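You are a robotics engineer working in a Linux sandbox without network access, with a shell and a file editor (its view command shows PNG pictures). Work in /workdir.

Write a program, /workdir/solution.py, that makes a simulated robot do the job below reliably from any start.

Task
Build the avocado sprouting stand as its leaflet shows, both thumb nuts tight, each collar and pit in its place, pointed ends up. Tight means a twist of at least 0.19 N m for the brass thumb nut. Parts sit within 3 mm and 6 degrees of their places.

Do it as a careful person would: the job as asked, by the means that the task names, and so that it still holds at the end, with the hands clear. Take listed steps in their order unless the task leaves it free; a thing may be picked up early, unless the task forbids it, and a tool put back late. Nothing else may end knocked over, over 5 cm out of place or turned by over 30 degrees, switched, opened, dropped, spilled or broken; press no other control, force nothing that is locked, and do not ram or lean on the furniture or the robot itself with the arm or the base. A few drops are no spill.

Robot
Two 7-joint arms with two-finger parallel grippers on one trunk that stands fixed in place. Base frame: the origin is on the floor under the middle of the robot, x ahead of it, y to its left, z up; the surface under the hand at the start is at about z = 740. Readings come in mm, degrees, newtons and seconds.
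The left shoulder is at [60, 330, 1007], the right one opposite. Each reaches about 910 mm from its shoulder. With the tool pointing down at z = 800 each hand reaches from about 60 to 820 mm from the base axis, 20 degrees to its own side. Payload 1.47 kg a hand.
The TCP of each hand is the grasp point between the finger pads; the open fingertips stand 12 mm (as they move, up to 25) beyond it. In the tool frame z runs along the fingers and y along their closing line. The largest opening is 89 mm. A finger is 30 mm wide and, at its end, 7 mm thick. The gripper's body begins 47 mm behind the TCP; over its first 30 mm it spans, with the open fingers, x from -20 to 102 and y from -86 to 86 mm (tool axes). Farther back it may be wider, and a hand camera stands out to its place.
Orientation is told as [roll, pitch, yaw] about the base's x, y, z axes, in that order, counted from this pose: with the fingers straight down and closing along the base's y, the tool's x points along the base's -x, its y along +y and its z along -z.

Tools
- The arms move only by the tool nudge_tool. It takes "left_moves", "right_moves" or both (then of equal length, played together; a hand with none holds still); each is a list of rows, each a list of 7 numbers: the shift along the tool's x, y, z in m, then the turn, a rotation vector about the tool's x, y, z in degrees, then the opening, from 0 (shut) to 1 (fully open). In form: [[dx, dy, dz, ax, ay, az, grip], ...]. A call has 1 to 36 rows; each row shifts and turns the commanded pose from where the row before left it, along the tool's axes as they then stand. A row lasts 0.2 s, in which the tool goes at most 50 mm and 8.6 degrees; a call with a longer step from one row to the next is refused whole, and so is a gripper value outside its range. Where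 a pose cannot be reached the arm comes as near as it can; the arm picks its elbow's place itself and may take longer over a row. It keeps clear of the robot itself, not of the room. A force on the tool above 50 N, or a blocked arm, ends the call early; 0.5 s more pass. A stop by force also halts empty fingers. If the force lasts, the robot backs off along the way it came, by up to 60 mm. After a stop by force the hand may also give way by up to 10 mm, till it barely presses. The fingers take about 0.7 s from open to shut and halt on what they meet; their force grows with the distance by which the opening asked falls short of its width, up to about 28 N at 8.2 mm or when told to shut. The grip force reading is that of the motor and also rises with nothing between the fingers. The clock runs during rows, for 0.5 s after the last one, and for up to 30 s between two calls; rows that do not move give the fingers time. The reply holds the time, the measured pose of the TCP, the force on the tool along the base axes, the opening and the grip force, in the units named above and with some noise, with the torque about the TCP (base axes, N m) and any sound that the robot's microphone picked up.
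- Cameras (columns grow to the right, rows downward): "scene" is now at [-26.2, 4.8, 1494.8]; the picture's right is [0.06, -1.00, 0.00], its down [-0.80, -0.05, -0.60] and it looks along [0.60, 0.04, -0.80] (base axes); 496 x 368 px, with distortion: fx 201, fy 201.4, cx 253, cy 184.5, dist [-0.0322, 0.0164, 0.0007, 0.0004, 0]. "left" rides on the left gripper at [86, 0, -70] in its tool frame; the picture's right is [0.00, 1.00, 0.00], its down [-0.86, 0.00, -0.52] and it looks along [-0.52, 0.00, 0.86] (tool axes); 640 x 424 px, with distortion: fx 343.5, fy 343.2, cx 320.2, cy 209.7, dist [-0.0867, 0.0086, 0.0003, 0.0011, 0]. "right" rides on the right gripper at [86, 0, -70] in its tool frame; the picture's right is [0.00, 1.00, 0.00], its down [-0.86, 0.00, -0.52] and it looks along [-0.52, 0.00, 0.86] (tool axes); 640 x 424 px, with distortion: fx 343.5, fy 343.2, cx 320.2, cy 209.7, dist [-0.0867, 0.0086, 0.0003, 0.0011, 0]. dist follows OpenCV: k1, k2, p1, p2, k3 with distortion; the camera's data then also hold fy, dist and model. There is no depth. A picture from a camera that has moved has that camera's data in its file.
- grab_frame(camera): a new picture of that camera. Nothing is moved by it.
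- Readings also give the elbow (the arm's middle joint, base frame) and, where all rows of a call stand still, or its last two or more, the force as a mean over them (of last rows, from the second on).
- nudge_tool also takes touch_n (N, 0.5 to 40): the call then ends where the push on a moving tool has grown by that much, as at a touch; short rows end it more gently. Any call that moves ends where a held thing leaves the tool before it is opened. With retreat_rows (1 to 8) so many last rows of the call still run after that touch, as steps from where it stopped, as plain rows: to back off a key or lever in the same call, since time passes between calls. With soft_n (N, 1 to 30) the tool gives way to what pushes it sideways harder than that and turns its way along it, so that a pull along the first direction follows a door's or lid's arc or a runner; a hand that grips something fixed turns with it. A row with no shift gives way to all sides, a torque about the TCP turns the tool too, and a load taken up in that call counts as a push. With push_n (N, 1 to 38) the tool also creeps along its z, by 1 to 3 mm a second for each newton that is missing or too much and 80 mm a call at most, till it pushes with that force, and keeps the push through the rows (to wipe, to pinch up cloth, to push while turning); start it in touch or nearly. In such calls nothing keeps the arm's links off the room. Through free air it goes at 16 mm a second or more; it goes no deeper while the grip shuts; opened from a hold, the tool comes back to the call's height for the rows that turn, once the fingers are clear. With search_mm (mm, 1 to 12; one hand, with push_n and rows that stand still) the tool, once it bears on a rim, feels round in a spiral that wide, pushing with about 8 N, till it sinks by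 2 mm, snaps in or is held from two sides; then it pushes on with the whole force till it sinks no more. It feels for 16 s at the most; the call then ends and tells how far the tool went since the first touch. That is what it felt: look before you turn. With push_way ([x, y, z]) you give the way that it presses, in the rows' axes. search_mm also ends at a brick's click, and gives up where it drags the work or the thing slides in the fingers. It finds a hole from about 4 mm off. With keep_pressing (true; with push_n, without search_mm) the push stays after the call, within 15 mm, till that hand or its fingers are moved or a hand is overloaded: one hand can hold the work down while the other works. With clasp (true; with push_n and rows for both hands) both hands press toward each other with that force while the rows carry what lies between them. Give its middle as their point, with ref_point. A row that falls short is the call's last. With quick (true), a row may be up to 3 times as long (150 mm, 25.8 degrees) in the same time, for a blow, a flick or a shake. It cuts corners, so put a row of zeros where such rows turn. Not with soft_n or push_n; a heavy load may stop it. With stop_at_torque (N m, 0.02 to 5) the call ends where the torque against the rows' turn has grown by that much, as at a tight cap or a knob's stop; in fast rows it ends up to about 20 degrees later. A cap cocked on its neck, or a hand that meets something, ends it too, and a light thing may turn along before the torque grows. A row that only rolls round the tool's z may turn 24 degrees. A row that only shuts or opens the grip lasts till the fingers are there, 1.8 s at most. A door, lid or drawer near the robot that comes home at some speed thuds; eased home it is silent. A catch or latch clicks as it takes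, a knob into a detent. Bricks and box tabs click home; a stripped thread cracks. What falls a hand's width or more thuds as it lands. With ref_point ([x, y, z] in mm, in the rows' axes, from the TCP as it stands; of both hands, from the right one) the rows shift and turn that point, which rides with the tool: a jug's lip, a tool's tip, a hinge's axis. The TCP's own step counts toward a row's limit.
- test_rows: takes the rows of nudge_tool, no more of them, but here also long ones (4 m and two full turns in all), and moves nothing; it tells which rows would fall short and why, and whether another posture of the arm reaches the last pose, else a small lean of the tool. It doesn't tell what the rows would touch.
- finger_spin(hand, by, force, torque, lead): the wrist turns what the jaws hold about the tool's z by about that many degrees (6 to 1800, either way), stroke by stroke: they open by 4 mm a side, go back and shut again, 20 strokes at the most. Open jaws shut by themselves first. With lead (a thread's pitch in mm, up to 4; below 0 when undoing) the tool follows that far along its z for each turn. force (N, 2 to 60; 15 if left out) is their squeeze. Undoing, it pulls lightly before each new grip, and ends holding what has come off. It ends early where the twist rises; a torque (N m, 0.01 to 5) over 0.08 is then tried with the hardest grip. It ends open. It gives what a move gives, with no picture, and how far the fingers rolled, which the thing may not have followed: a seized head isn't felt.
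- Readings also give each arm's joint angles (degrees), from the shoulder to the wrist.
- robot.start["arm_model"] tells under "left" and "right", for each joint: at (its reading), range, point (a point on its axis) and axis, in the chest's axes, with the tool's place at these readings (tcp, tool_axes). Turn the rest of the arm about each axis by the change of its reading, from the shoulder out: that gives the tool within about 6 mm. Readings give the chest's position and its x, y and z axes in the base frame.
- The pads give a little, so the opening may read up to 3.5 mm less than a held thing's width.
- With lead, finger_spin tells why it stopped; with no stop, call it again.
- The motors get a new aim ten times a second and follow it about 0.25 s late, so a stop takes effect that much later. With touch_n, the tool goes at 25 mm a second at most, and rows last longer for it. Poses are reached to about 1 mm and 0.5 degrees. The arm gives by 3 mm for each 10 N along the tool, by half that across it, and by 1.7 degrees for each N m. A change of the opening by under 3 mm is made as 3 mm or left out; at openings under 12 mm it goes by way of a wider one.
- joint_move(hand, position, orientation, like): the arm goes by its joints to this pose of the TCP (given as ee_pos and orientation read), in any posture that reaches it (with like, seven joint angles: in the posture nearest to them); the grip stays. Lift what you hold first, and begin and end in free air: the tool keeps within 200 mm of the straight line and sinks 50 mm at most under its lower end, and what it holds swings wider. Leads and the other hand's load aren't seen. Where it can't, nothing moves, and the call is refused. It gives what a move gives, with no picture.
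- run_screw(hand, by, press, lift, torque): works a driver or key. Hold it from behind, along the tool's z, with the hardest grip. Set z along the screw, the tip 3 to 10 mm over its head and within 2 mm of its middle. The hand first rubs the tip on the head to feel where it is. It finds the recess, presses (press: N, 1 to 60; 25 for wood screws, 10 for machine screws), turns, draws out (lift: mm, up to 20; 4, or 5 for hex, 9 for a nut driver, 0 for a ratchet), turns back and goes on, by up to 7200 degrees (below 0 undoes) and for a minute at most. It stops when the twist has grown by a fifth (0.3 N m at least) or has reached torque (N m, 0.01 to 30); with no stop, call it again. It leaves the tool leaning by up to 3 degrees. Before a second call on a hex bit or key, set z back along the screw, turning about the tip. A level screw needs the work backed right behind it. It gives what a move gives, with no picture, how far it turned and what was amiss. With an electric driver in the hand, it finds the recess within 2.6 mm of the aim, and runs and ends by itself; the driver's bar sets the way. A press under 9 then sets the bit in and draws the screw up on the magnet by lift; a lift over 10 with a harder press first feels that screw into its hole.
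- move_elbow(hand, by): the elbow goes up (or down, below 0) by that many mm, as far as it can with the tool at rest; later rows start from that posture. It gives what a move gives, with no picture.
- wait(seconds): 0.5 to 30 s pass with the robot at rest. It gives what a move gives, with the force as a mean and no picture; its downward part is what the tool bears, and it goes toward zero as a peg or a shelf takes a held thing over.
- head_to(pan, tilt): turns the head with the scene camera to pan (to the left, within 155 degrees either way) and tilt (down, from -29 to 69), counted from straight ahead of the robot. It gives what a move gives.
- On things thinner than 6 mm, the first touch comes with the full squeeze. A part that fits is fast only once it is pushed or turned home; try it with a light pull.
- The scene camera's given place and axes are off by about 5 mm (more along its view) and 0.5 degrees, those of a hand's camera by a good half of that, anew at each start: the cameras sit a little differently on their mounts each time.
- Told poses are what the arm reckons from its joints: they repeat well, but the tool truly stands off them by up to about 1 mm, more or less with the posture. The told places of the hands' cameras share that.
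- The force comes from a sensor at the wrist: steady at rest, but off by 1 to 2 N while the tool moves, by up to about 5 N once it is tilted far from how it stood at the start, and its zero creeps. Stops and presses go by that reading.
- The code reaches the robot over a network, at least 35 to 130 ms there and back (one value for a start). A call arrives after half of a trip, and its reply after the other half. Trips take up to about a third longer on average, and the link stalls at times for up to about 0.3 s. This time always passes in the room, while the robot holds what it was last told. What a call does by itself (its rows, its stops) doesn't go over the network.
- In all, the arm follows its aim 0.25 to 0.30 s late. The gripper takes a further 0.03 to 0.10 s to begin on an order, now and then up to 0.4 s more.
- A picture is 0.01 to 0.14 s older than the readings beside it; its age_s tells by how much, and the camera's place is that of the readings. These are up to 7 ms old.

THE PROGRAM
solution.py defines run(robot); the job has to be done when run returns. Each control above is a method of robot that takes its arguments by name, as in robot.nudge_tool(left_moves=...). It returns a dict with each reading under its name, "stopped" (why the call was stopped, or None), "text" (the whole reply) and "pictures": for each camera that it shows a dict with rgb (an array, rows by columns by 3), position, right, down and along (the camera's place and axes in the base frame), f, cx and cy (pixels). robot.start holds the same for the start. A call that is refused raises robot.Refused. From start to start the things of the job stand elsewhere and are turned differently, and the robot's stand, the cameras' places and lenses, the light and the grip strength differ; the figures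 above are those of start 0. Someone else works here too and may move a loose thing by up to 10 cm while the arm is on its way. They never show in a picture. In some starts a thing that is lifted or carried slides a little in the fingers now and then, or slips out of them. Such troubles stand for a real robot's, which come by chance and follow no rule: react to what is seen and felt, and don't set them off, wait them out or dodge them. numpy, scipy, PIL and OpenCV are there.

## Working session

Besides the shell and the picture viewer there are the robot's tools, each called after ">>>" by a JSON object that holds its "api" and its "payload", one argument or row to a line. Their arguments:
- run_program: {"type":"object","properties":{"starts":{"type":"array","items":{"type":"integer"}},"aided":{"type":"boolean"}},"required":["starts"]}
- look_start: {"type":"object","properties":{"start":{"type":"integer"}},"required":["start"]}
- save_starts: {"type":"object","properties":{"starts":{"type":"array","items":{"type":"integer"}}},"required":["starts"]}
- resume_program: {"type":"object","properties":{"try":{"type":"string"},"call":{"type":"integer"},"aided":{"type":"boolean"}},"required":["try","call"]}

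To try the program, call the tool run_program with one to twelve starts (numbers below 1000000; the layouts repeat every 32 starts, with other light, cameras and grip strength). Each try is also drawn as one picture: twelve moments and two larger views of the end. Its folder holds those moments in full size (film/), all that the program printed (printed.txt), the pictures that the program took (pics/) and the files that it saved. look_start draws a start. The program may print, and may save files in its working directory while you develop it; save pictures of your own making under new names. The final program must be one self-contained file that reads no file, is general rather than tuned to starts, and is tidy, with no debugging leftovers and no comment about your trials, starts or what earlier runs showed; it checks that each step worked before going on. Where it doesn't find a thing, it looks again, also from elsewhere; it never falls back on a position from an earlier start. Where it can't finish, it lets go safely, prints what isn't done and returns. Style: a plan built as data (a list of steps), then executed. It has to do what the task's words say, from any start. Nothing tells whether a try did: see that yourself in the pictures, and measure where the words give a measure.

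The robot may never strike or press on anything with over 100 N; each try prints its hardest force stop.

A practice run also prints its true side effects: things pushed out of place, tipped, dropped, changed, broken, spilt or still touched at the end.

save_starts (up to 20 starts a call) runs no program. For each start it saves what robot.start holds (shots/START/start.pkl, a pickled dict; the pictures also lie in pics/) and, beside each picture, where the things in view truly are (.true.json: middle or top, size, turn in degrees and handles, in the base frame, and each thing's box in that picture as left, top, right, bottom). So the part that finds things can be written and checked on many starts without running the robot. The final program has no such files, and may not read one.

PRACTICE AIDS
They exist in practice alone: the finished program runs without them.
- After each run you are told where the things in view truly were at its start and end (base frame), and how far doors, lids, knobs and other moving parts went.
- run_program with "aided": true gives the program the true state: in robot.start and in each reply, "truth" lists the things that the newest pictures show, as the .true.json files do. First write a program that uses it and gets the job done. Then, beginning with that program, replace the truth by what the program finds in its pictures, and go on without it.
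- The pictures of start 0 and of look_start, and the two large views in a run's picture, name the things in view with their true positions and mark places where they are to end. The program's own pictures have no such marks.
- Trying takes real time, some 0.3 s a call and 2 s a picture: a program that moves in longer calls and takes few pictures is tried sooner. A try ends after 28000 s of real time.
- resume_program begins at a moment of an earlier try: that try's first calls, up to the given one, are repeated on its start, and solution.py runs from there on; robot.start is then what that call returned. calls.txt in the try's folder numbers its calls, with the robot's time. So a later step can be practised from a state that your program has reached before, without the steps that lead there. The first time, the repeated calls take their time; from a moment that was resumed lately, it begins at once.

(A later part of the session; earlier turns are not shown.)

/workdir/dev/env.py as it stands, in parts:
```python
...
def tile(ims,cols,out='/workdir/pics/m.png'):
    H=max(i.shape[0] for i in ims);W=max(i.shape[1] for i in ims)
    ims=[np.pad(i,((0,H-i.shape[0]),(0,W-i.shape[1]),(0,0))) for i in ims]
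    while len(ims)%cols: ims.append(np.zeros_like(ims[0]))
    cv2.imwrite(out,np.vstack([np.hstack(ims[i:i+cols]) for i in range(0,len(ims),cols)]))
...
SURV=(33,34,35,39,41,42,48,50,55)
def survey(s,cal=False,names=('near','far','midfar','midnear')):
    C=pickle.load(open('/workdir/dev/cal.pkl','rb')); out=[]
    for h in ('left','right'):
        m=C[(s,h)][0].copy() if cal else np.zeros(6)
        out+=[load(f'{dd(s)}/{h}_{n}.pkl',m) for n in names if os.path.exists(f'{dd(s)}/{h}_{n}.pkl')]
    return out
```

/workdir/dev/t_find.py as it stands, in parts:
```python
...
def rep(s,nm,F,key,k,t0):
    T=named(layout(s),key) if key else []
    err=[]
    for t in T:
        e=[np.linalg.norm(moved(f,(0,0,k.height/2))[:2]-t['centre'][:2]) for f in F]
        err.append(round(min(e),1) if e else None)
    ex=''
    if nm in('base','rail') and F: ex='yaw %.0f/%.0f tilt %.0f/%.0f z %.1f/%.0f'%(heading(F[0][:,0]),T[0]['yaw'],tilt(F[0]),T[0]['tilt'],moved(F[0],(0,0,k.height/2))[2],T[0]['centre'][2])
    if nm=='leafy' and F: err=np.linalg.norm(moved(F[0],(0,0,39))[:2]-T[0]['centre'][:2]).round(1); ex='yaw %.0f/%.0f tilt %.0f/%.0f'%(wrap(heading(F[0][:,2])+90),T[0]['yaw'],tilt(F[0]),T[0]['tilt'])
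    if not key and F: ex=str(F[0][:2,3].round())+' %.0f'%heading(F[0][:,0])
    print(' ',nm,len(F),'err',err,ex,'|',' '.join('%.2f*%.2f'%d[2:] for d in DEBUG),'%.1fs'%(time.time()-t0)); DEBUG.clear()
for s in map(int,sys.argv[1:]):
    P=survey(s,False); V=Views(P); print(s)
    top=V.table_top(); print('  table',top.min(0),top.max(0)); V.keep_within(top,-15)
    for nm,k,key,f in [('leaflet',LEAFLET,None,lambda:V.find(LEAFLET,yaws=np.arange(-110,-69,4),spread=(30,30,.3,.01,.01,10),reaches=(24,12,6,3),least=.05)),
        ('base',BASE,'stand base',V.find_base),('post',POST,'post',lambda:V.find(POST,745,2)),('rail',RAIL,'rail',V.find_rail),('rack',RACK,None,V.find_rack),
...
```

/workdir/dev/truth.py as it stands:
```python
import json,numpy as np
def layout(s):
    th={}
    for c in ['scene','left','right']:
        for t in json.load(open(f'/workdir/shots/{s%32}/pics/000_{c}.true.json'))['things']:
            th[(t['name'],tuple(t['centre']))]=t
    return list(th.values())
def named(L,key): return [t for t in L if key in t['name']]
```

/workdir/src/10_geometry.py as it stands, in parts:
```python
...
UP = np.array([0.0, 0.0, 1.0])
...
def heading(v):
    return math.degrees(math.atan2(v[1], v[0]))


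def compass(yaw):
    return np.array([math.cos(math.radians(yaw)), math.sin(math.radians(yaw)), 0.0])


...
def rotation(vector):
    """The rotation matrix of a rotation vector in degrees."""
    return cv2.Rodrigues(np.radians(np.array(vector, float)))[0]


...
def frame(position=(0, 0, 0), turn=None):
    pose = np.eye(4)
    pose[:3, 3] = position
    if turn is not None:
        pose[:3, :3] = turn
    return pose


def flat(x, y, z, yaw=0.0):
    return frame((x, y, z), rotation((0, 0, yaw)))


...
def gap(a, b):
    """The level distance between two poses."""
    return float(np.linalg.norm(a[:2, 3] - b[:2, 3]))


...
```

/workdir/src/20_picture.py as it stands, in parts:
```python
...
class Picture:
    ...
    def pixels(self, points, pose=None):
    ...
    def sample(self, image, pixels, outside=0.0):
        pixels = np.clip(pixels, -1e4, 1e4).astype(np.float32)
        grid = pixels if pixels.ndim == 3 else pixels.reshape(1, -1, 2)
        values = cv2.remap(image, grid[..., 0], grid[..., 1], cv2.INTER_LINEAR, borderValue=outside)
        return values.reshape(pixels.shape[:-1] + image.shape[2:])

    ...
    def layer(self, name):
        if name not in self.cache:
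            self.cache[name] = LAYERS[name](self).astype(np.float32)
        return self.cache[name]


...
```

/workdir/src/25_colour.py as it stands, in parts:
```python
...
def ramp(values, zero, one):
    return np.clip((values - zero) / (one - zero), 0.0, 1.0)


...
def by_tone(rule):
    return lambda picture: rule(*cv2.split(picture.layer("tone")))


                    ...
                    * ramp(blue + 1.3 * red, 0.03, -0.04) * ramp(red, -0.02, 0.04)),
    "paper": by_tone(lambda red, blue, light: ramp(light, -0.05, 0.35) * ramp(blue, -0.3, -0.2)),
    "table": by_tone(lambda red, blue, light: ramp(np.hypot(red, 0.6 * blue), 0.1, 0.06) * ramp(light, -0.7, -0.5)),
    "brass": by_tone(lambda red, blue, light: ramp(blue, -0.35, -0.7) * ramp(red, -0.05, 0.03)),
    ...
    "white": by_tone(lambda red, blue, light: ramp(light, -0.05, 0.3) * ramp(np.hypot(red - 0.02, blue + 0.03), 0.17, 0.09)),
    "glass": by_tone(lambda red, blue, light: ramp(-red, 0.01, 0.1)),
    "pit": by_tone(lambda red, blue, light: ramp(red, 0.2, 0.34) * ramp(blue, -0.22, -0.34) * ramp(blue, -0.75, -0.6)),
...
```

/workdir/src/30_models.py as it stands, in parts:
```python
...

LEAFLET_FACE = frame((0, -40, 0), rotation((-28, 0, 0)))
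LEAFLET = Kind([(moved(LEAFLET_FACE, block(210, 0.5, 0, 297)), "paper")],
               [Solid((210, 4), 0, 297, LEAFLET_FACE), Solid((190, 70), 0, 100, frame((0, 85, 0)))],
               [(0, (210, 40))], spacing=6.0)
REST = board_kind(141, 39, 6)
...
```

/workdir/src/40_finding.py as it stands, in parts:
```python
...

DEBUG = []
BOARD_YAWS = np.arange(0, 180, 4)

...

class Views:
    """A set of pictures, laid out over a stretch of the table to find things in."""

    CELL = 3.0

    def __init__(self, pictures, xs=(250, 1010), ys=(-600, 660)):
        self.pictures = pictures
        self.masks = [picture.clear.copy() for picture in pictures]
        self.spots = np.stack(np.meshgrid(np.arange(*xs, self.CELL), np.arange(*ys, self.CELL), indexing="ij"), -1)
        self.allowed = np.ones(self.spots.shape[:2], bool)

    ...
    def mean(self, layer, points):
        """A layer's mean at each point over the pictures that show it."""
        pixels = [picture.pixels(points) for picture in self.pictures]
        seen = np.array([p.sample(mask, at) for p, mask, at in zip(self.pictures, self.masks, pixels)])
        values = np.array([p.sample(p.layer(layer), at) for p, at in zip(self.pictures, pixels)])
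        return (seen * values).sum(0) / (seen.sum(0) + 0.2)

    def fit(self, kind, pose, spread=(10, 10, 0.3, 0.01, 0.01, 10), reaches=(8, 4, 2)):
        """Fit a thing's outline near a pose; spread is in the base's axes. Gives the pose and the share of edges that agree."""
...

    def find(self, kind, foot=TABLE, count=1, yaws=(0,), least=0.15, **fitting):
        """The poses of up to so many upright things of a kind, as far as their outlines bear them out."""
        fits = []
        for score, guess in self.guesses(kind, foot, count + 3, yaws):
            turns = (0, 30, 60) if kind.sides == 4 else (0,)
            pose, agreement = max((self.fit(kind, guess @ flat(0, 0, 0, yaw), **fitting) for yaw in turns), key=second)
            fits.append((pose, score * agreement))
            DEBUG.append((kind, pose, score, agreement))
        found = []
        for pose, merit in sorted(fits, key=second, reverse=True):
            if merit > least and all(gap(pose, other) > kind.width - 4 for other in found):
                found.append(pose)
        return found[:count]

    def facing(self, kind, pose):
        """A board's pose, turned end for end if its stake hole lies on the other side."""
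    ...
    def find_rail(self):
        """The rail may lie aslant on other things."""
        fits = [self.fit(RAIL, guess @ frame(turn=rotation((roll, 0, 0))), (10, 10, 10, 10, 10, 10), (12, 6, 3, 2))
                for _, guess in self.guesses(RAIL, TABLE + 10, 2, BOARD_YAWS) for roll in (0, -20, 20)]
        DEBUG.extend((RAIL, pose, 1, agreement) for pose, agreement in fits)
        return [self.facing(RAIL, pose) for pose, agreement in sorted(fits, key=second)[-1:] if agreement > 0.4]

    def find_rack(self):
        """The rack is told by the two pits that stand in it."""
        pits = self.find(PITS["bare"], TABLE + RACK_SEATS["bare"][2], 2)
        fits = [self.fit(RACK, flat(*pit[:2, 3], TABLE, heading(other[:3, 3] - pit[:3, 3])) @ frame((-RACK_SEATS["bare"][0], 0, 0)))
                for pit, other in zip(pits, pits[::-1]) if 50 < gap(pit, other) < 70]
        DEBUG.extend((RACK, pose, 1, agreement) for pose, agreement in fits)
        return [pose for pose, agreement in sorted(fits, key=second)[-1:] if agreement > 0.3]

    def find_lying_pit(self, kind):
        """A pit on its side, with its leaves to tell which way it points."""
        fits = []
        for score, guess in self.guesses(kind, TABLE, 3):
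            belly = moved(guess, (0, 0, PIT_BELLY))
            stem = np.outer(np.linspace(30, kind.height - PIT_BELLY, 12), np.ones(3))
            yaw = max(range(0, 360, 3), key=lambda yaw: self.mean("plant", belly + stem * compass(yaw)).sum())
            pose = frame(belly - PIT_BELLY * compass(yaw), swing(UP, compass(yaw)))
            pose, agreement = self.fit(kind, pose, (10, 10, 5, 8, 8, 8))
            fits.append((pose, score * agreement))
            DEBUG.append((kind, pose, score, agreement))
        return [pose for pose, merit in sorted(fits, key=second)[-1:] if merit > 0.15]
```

View /workdir/pics/m.png

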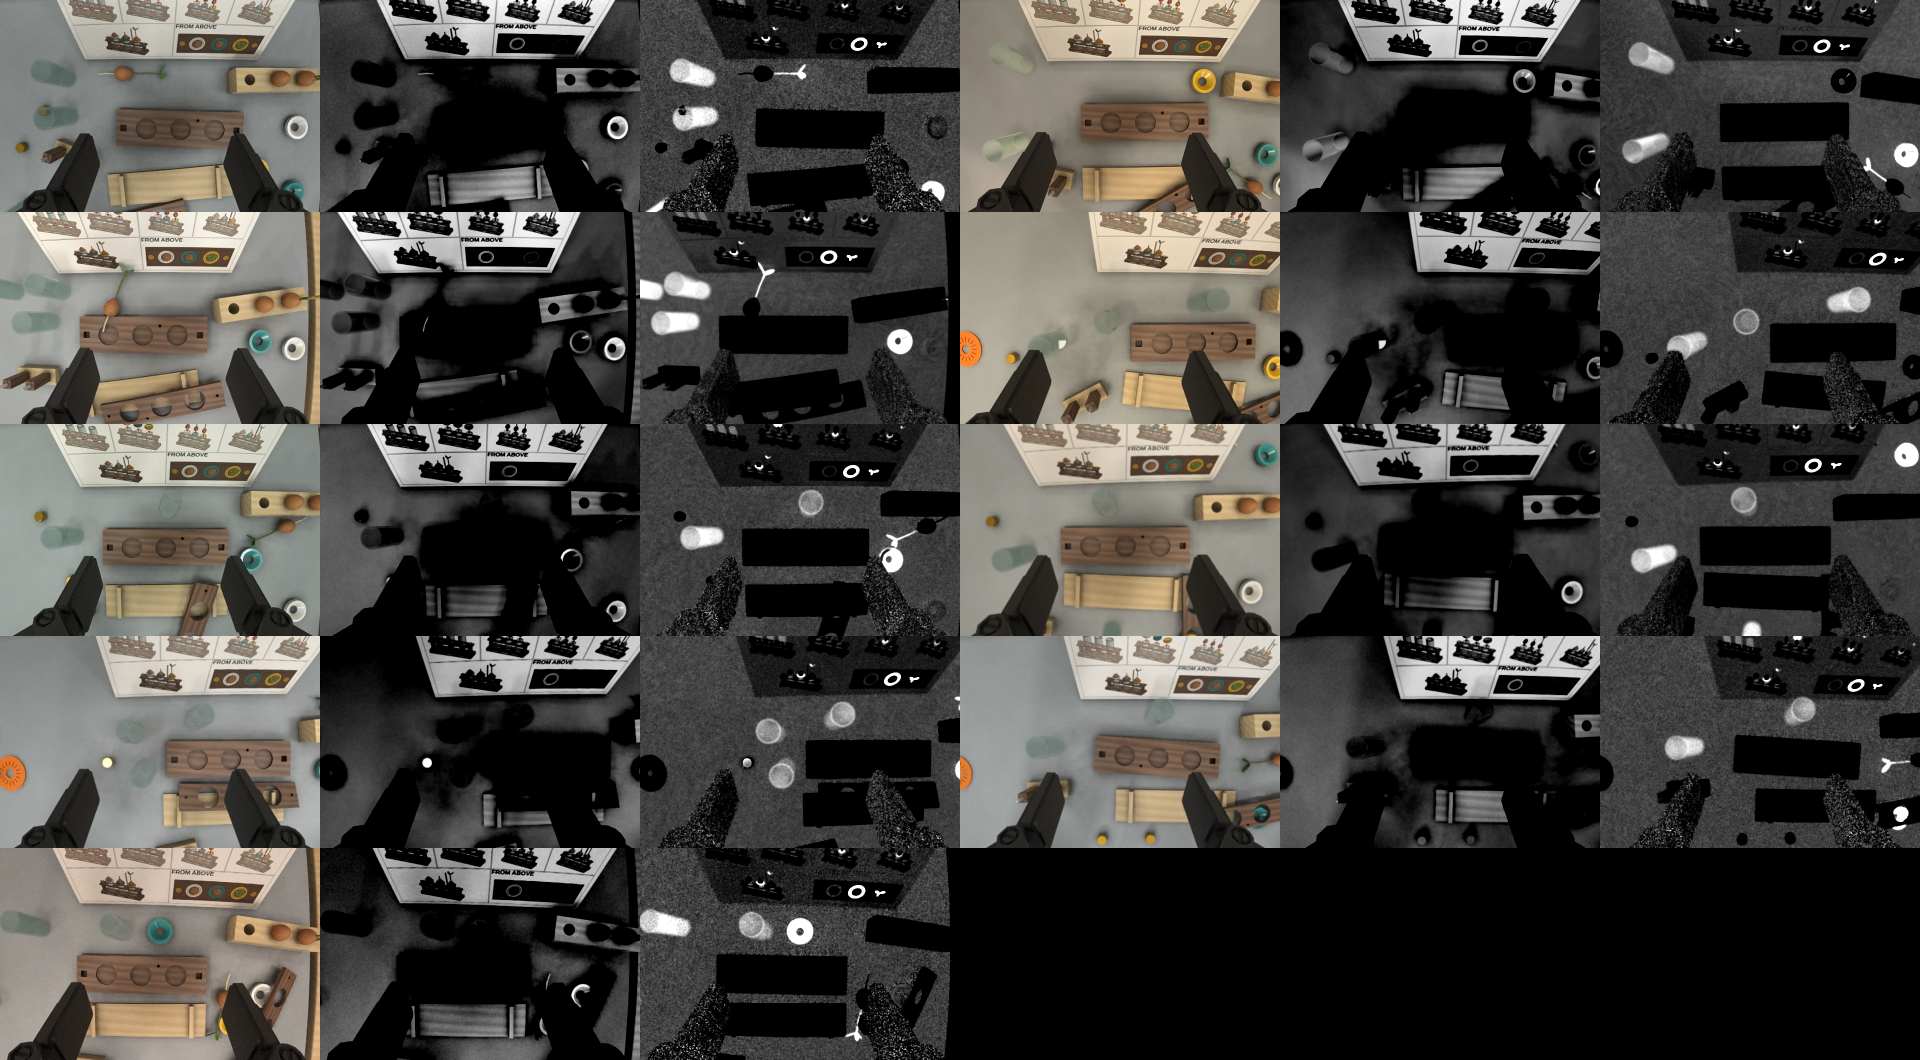

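```bash
cd /workdir && python - <<'E'
s=open('src/25_colour.py').read()
a=s.index('    "paper":'); b=s.index('    "table":')
s=s[:a]+'''    "paper": by_tone(lambda red, blue, light: cv2.morphologyEx(ramp(light, 0.08, 0.32) * ramp(blue, -0.25, -0.15),
                                                               cv2.MORPH_CLOSE, np.ones((5, 5)))),
'''+s[b:]
a=s.index('    "glass":'); b=s.index('    "pit":')
s=s[:a]+'''    "glass": by_tone(lambda red, blue, light: ramp(-red - 0.6 * blue, 0.005, 0.08) * ramp(-red - 0.6 * blue, 0.35, 0.25)
                     * ramp(red, 0.06, 0.02)),
'''+s[b:]
open('src/25_colour.py','w').write(s)
s=open('src/30_models.py').read()
s=s.replace("frame((0, -40, 0), rotation((-28","frame((0, -10, 0), rotation((-28").replace("frame((0, 85, 0)))],\n               [(0, (210, 40))]","frame((0, 115, 0)))],\n               [(0, (210, 10))]")
open('src/30_models.py','w').write(s)
s=open('src/40_finding.py').read()
s=s.replace("fits.append((pose, score * agreement))\n            DEBUG.append((kind, pose, score, agreement))\n        found","fits.append((pose, score * math.sqrt(agreement)))\n            DEBUG.append((kind, pose, score, agreement))\n        found").replace("least=0.15","least=0.24")
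open('src/40_finding.py','w').write(s)
E
sed -i 's/P=survey(s,False); V/P=survey(s,True); V/; s/round(min(e),1) if e/float(round(min(e),1)) if e/; s/np.arange(-110,-69,4)/np.arange(-110,-69,2)/' dev/t_find.py; (python dev/t_find.py 33 34 35 39 41 > /tmp/a.txt &  python dev/t_find.py 42 48 50 55 > /tmp/b.txt; wait); cat /tmp/a.txt /tmp/b.txt | cut -c1-150
```

```text
33
  table [ 250. -378.] [1009.  657.]
  leaflet 1 err [] [812.  22.] -90 | 0.34*0.64 0.34*0.41 0.33*0.40 0.33*0.64 1.0s
  base 1 err [0.1] yaw -92/-91 tilt 0/0 z 751.8/751 | 0.78*0.87 0.52*0.39 0.52*0.39 0.41*0.38 1.6s
  post 2 err [0.8, 0.9]  | 0.46*0.91 0.39*0.90 0.26*0.26 0.25*0.32 0.25*0.16 1.6s
  rail 1 err [0.9] yaw -75/-75 tilt 2/3 z 750.0/748 | 1.00*0.88 1.00*0.90 1.00*0.89 1.00*0.53 1.00*0.53 1.00*0.54 2.2s
  rack 1 err [] [ 746. -213.] -89 | 0.79*0.89 0.71*0.80 0.42*0.30 0.21*0.28 1.00*0.88 1.00*0.64 0.5s
  leafy 1 err 3.2 yaw -2/2 tilt 91/93 | 0.81*0.92 0.2s
  white 1 err [0.4]  | 0.54*0.73 0.2s
  teal 1 err [0.9]  | 0.65*0.74 0.2s
  yellow 1 err [1.2]  | 0.67*0.72 0.40*0.06 0.27*0.24 0.23*0.10 0.3s
  nut 2 err [0.8, 0.8]  | 0.83*0.85 0.42*0.50 0.41*0.26 0.32*0.17 0.30*0.18 0.4s
  rest 1 err [] [494.  34.] 95 | 0.69*0.86 0.55*0.71 0.51*0.60 0.43*0.52 1.4s
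  vase 3 err [1.7, 0.9, 0.8]  | 0.54*0.77 0.43*0.83 0.41*0.76 0.4s
34
  table [ 250. -438.] [1009.  657.]
  leaflet 1 err [] [805.  15.] -90 | 0.52*0.90 0.52*0.90 0.51*0.90 0.50*0.55 1.0s
  base 1 err [0.9] yaw -89/-89 tilt 0/0 z 752.4/751 | 0.75*0.87 0.52*0.36 0.50*0.35 0.47*0.28 1.6s
  post 2 err [0.6, 0.3]  | 0.42*0.98 0.35*0.96 0.30*0.41 0.19*0.30 0.19*0.23 1.5s
  rail 1 err [0.1] yaw -58/-58 tilt 6/7 z 755.4/755 | 1.00*0.78 1.00*0.78 1.00*0.78 1.00*0.49 1.00*0.49 1.00*0.50 2.4s
  rack 1 err [] [ 724. -299.] -96 | 0.77*0.84 0.74*0.86 0.42*0.24 0.18*0.25 1.00*0.81 1.00*0.56 0.6s
  leafy 1 err 2.2 yaw 144/141 tilt 93/93 | 0.77*0.95 0.2s
  white 1 err [1.6]  | 0.59*0.66 0.22*0.31 0.20*0.13 0.3s
  teal 1 err [1.1]  | 0.65*0.82 0.2s
  yellow 1 err [0.5]  | 0.68*0.80 0.35*0.10 0.26*0.06 0.22*0.07 0.3s
  nut 2 err [0.6, 0.4]  | 0.83*0.81 0.76*0.83 0.40*0.29 0.30*0.25 0.26*0.35 0.4s
  rest 1 err [] [500.  -4.] 91 | 0.77*0.95 0.57*0.67 0.56*0.70 0.46*0.55 1.6s
  vase 3 err [0.6, 1.5, 0.7]  | 0.49*0.73 0.47*0.82 0.44*0.73 0.5s
35
  table [ 250. -336.] [1009.  657.]
  leaflet 1 err [] [806.  91.] -90 | 0.41*0.75 0.40*0.75 0.39*0.75 0.39*0.48 1.1s
  base 1 err [0.9] yaw -90/-90 tilt 0/0 z 752.1/751 | 0.69*0.75 0.52*0.30 0.50*0.39 0.45*0.34 1.8s
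  post 2 err [0.7, 0.4]  | 0.46*0.95 0.38*0.87 0.31*0.30 0.29*0.23 0.29*0.29 1.8s
  rail 1 err [0.5] yaw 103/103 tilt 3/3 z 760.4/759 | 1.00*0.84 1.00*0.84 1.00*0.84 1.00*0.59 1.00*0.56 1.00*0.59 3.7s
  rack 1 err [] [ 716. -176.] -82 | 0.82*0.85 0.68*0.75 0.36*0.17 0.17*0.13 1.00*0.81 1.00*0.54 0.6s
  leafy 1 err 2.4 yaw 69/69 tilt 89/90 | 0.75*0.73 0.3s
  white 1 err [1.1]  | 0.57*0.74 0.2s
  teal 1 err [1.1]  | 0.61*0.61 0.2s
  yellow 1 err [0.9]  | 0.70*0.69 0.28*0.23 0.24*0.08 0.19*0.17 0.4s
  nut 2 err [1.1, 0.7]  | 0.84*0.74 0.81*0.85 0.29*0.25 0.29*0.24 0.27*0.19 0.4s
  rest 1 err [] [501. 113.] 98 | 0.70*0.71 0.52*0.43 0.49*0.45 0.30*0.35 1.5s
  vase 3 err [1.4, 1.3, 1.5]  | 0.52*0.89 0.51*0.95 0.47*0.80 0.4s
39
  table [ 250. -531.] [997. 657.]
  leaflet 1 err [] [ 805. -110.] -90 | 0.41*0.87 0.40*0.87 0.39*0.57 0.38*0.87 1.1s
  base 1 err [1.0] yaw -90/-90 tilt 0/0 z 751.2/751 | 0.75*0.87 0.52*0.37 0.50*0.36 0.45*0.27 2.0s
  post 2 err [0.4, 0.3]  | 0.43*0.23 0.43*1.01 0.41*0.66 0.41*0.97 0.33*0.20 1.5s
  rail 1 err [0.7] yaw -76/-76 tilt 5/6 z 759.6/759 | 1.00*0.86 1.00*0.86 1.00*0.86 1.00*0.56 1.00*0.56 1.00*0.56 2.1s
  rack 1 err [] [ 714. -402.] -100 | 0.84*1.00 0.71*0.97 0.66*0.60 0.34*0.37 0.25*0.27 1.00*0.93 1.00*0.66 0.5s
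  leafy 1 err 2.6 yaw 9/10 tilt 92/93 | 0.80*0.96 0.26*0.43 0.26*0.41 0.4s
  white 1 err [0.3]  | 0.56*0.57 0.39*0.29 0.25*0.22 0.25*0.20 0.3s
  teal 0 err [None]  |  0.1s
  yellow 1 err [0.9]  | 0.68*0.83 0.22*0.08 0.21*0.13 0.19*0.00 0.5s
  nut 2 err [0.4, 0.4]  | 0.83*0.87 0.70*0.76 0.54*0.69 0.32*0.39 0.24*0.17 0.5s
  rest 1 err [] [ 505. -103.] 84 | 0.76*0.90 0.61*0.72 0.55*0.66 0.47*0.58 1.4s
  vase 3 err [0.6, 0.1, 0.8]  | 0.57*0.88 0.51*0.92 0.49*0.88 0.5s
41
  table [ 250. -384.] [1009.  657.]
  leaflet 1 err [] [804.  40.] -90 | 0.46*0.81 0.44*0.81 0.44*0.81 0.42*0.55 1.0s
  base 1 err [0.5] yaw -90/-90 tilt 0/0 z 751.3/751 | 0.73*0.86 0.51*0.42 0.50*0.37 0.47*0.19 1.5s
  post 2 err [0.5, 0.7]  | 0.40*0.95 0.35*0.95 0.29*0.27 0.26*0.46 0.26*0.18 1.5s
  rail 1 err [0.9] yaw 165/165 tilt 14/15 z 762.0/762 | 1.00*0.86 1.00*0.87 1.00*0.87 1.00*0.65 1.00*0.65 1.00*0.65 2.4s
  rack 1 err [] [ 747. -246.] -90 | 0.78*0.95 0.78*0.92 0.40*0.31 0.20*0.24 1.00*0.62 1.00*0.87 0.5s
  leafy 1 err 0.4 yaw -154/-162 tilt 88/94 | 0.77*0.89 0.3s
  white 1 err [0.4]  | 0.55*0.70 0.2s
  teal 1 err [0.3]  | 0.66*0.71 0.2s
  yellow 1 err [0.5]  | 0.67*0.93 0.39*0.05 0.30*0.23 0.23*0.18 0.4s
  nut 2 err [0.7, 0.6]  | 0.84*0.90 0.69*0.79 0.42*0.22 0.32*0.20 0.31*0.26 0.4s
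  rest 1 err [] [513.  45.] 91 | 0.69*0.87 0.58*0.75 0.51*0.60 0.39*0.50 1.4s
  vase 3 err [0.4, 0.7, 1.0]  | 0.55*0.70 0.54*0.83 0.48*0.86 0.4s
42
  table [ 250. -378.] [1009.  657.]
  leaflet 1 err [] [806.  38.] -88 | 0.35*0.84 0.34*0.55 0.33*0.84 0.33*0.55 1.0s
  base 1 err [0.8] yaw -90/-90 tilt 0/0 z 751.1/751 | 0.72*0.89 0.50*0.40 0.49*0.35 0.45*0.29 1.5s
  post 2 err [0.4, 0.7]  | 0.45*0.95 0.40*0.26 0.36*0.25 0.36*0.84 0.32*0.31 1.0s
  rail 1 err [0.3] yaw -179/-179 tilt 5/5 z 762.3/762 | 1.00*0.85 1.00*0.85 1.00*0.85 1.00*0.58 1.00*0.58 1.00*0.58 2.1s
  rack 1 err [] [ 733. -223.] -88 | 0.80*0.95 0.78*0.94 0.49*0.48 1.00*0.98 1.00*0.74 0.4s
  leafy 1 err 2.0 yaw 139/-53 tilt 88/87 | 0.69*0.89 0.2s
  white 1 err [0.8]  | 0.36*0.69 0.2s
  teal 1 err [0.7]  | 0.66*0.90 0.2s
  yellow 0 err [None]  | 0.39*0.20 0.24*0.65 0.22*0.25 0.18*0.10 0.3s
  nut 2 err [0.7, 0.9]  | 0.84*0.83 0.74*0.82 0.50*0.70 0.40*0.24 0.33*0.21 0.4s
  rest 1 err [] [534.  45.] 87 | 0.83*0.96 0.69*0.86 0.55*0.61 0.44*0.56 1.3s
  vase 3 err [0.6, 1.0, 0.8]  | 0.58*0.82 0.54*0.85 0.51*0.90 0.5s
48
  table [ 250. -534.] [1009.  657.]
  leaflet 1 err [] [810. -51.] -88 | 0.42*0.89 0.40*0.89 0.40*0.89 0.39*0.56 1.0s
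  base 1 err [0.6] yaw -90/-90 tilt 0/0 z 751.0/751 | 0.74*0.89 0.50*0.38 0.48*0.35 0.42*0.31 1.6s
  post 2 err [0.4, 0.7]  | 0.43*0.64 0.38*0.92 0.37*0.92 0.36*0.61 0.29*0.64 1.1s
  rail 1 err [0.5] yaw 89/89 tilt 18/18 z 758.8/759 | 1.00*0.93 1.00*0.93 1.00*0.93 1.00*0.60 1.00*0.60 1.00*0.60 2.1s
  rack 1 err [] [ 717. -395.] -86 | 0.84*1.00 0.73*0.76 0.73*0.95 0.31*0.27 0.26*0.28 1.00*0.94 1.00*0.69 0.4s
  leafy 1 err 0.6 yaw -153/-154 tilt 90/93 | 0.80*0.92 0.24*0.29 0.20*0.33 0.4s
  white 1 err [0.7]  | 0.51*0.74 0.40*0.30 0.25*0.14 0.24*0.28 0.3s
  teal 1 err [1.2]  | 0.63*0.75 0.2s
  yellow 1 err [1.1]  | 0.69*0.72 0.22*0.11 0.20*0.11 0.19*0.15 0.4s
  nut 2 err [0.9, 0.4]  | 0.78*0.78 0.68*0.63 0.56*0.48 0.24*0.26 0.24*0.23 0.4s
  rest 1 err [] [525. -97.] 91 | 0.68*0.90 0.49*0.60 0.46*0.52 0.29*0.35 1.3s
  vase 3 err [0.8, 0.6, 0.8]  | 0.57*0.92 0.53*0.84 0.50*0.84 0.5s
50
  table [ 250. -489.] [1009.  657.]
  leaflet 1 err [] [804. -60.] -90 | 0.55*0.88 0.53*0.88 0.52*0.87 0.50*0.87 1.1s
  base 1 err [1.3] yaw 86/86 tilt 0/0 z 751.5/751 | 0.69*0.96 0.48*0.24 0.46*0.37 0.46*0.44 1.5s
  post 2 err [0.6, 1.2]  | 0.44*0.18 0.43*0.97 0.38*0.91 0.35*0.34 0.35*0.51 1.8s
  rail 1 err [1.2] yaw 97/97 tilt 0/0 z 764.0/762 | 1.00*0.86 1.00*0.85 1.00*0.86 1.00*0.53 1.00*0.53 1.00*0.53 2.6s
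  rack 1 err [] [ 728. -347.] -88 | 0.77*1.00 0.75*1.00 0.22*0.16 0.21*0.22 1.00*0.89 1.00*0.80 0.9s
  leafy 1 err 1.1 yaw -176/-174 tilt 89/93 | 0.76*0.92 0.5s
  white 0 err [None]  | 0.45*0.25 0.29*0.21 0.16*0.29 0.5s
  teal 1 err [0.7]  | 0.47*1.02 0.2s
  yellow 1 err [0.9]  | 0.69*0.91 0.30*0.21 0.26*0.16 0.18*0.09 0.4s
  nut 2 err [1.0, 0.9]  | 0.84*0.85 0.68*0.77 0.32*0.29 0.30*0.34 0.28*0.39 0.4s
  rest 1 err [] [530. -75.] 88 | 0.77*0.92 0.61*0.73 0.59*0.68 0.48*0.50 1.4s
  vase 3 err [0.2, 1.4, 0.5]  | 0.54*0.85 0.52*0.79 0.48*0.71 0.5s
55
  table [ 250. -333.] [1009.  657.]
  leaflet 1 err [] [808.  30.] -92 | 0.31*0.41 0.30*0.55 0.29*0.41 0.28*0.54 1.1s
  base 1 err [1.3] yaw -91/-91 tilt 0/0 z 753.6/751 | 0.77*0.75 0.52*0.32 0.51*0.34 0.42*0.11 1.8s
  post 2 err [1.3, 1.4]  | 0.44*0.79 0.35*0.25 0.35*0.79 0.29*0.43 0.21*0.78 1.5s
  rail 1 err [1.0] yaw 155/155 tilt 26/26 z 758.5/757 | 1.00*0.87 1.00*0.88 1.00*0.87 1.00*0.72 1.00*0.72 1.00*0.72 2.7s
  rack 1 err [] [ 727. -206.] -97 | 0.78*0.74 0.76*0.75 0.34*0.16 0.15*0.16 1.00*0.71 1.00*0.48 0.7s
  leafy 1 err 3.1 yaw -102/79 tilt 74/89 | 0.80*0.85 0.2s
  white 1 err [1.7]  | 0.37*0.56 0.2s
  teal 1 err [1.8]  | 0.66*0.58 0.2s
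  yellow 1 err [1.8]  | 0.67*0.71 0.29*0.22 0.27*0.18 0.19*0.08 0.4s
  nut 2 err [2.1, 1.3]  | 0.84*0.64 0.80*0.84 0.30*0.23 0.29*0.28 0.28*0.21 0.4s
  rest 1 err [] [527. 100.] 90 | 0.67*0.72 0.57*0.64 0.51*0.55 0.46*0.50 1.5s
  vase 3 err [2.5, 1.5, 1.4]  | 0.52*0.66 0.50*0.69 0.47*0.81 0.4s
```

```bash
cd /workdir
python - <<'E'
s=open('src/40_finding.py').read()
s=s.replace("DEBUG = []\n","")
import re
s=re.sub(r"\n +DEBUG\.(append|extend)\(.*\)(?=\n)","",s)
a=s.index('        pits = self.find(PITS["bare"]'); b=s.index('    def find_lying_pit')
s=s[:a]+'''        pits = self.find(PITS["bare"], TABLE + RACK_SEATS["bare"][2], 3)
        guesses = [flat(*pit[:2, 3], TABLE, heading(other[:3, 3] - pit[:3, 3])) @ frame((-RACK_SEATS["bare"][0], 0, 0))
                   for pit in pits for other in pits if 50 < gap(pit, other) < 70]
        return best_of([self.fit(RACK, guess) for guess in guesses], 0.3)

'''+s[b:]
s=s.replace("return [self.facing(RAIL, pose) for pose, agreement in sorted(fits, key=second)[-1:] if agreement > 0.4]","return [self.facing(RAIL, pose) for pose in best_of(fits, 0.4)]")
s=s.replace("return [pose for pose, merit in sorted(fits, key=second)[-1:] if merit > 0.15]","return best_of(fits, 0.2)")
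s=s.replace('''

class Views:''','''

def best_of(fits, least):
    """A list with the best pose, if its merit is enough."""
    return [pose for pose, merit in sorted(fits, key=second)[-1:] if merit > least]


class Views:''')
s=s.replace('''            stem = np.outer(np.linspace(30, kind.height - PIT_BELLY, 12), np.ones(3))
            yaw = max(range(0, 360, 3), key=lambda yaw: self.mean("plant", belly + stem * compass(yaw)).sum())
''','''            stem, root = np.linspace(30, kind.height - PIT_BELLY, 16)[:, None], np.linspace(-50, -22, 8)[:, None]
            yaw = max(range(0, 360, 3), key=lambda yaw: self.mean("stem", belly + stem * compass(yaw)).sum()
                      + self.mean("root", belly + root * compass(yaw)).sum())
''')
open('src/40_finding.py','w').write(s)
E
cat > dev/t_stem.py <<'E'
exec(open('/workdir/dev/env.py').read())
ims=[]
for s in SURV:
    P=survey(s,True,('near','far','midfar','midnear','top','spin0','spin1','spin2','spin3')); t=named(layout(s),'leafy')[0]
    d=compass(t['yaw']-90); c=np.array(t['centre'],float)
    ok=[p for p in P if p.sample(p.clear,p.pixels(c+np.outer(np.linspace(-80,80,9),d))).mean()>.95]
    if not ok: continue
    p=min(ok,key=lambda p:np.linalg.norm(p.eye-c)); n=np.cross(UP,d)
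    a,b=np.meshgrid(np.arange(-95,95,.4),np.arange(-28,28,.4))
    px=p.pixels(c+a[...,None]*d+b[...,None]*n)
    r,bl,l=cv2.split(p.sample(p.layer('tone'),px))
    stem=ramp(r,.12,.04)*ramp(bl,-.08,-.3)*ramp(l,0,-.25); root=ramp(bl,-.06,-.18)*ramp(l,-.25,0)*ramp(r,.2,.14)
    ims.append(np.hstack([p.sample(p.rgb,px)[:,:,::-1],(np.dstack([root,stem,p.sample(p.layer('pit'),px)])*255).astype(np.uint8)]))
    o=[]
    for x in (-60,-50,20,35):
        j=int((x+95)/.4); i=50+np.argmin(bl[50:90,j]); o.append('(%.0f %.0f %.0f)'%(100*r[i,j],100*bl[i,j],100*l[i,j]))
    print(s,*o)
tile(ims,2)
E
python dev/t_stem.py
```

```text
33 (10 -19 33) (10 -19 30) (4 -41 -27) (4 -40 -22)
34 (9 -16 12) (10 -18 7) (2 -39 -49) (-0 -36 -51)
35 (17 -24 -58) (22 -25 -61) (2 -49 -48) (1 -49 -41)
39 (10 -20 -18) (8 -18 -17) (3 -29 -61) (0 -29 -58)
41 (12 -23 -19) (32 -34 -44) (4 -37 -57) (0 -36 -49)
48 (8 -16 11) (9 -16 11) (3 -27 -50) (2 -24 -50)
50 (10 -19 11) (10 -19 2) (3 -30 -43) (2 -29 -39)
55 (-10 -56 -27) (22 -71 -59) (41 -42 -43) (41 -43 -59)
```

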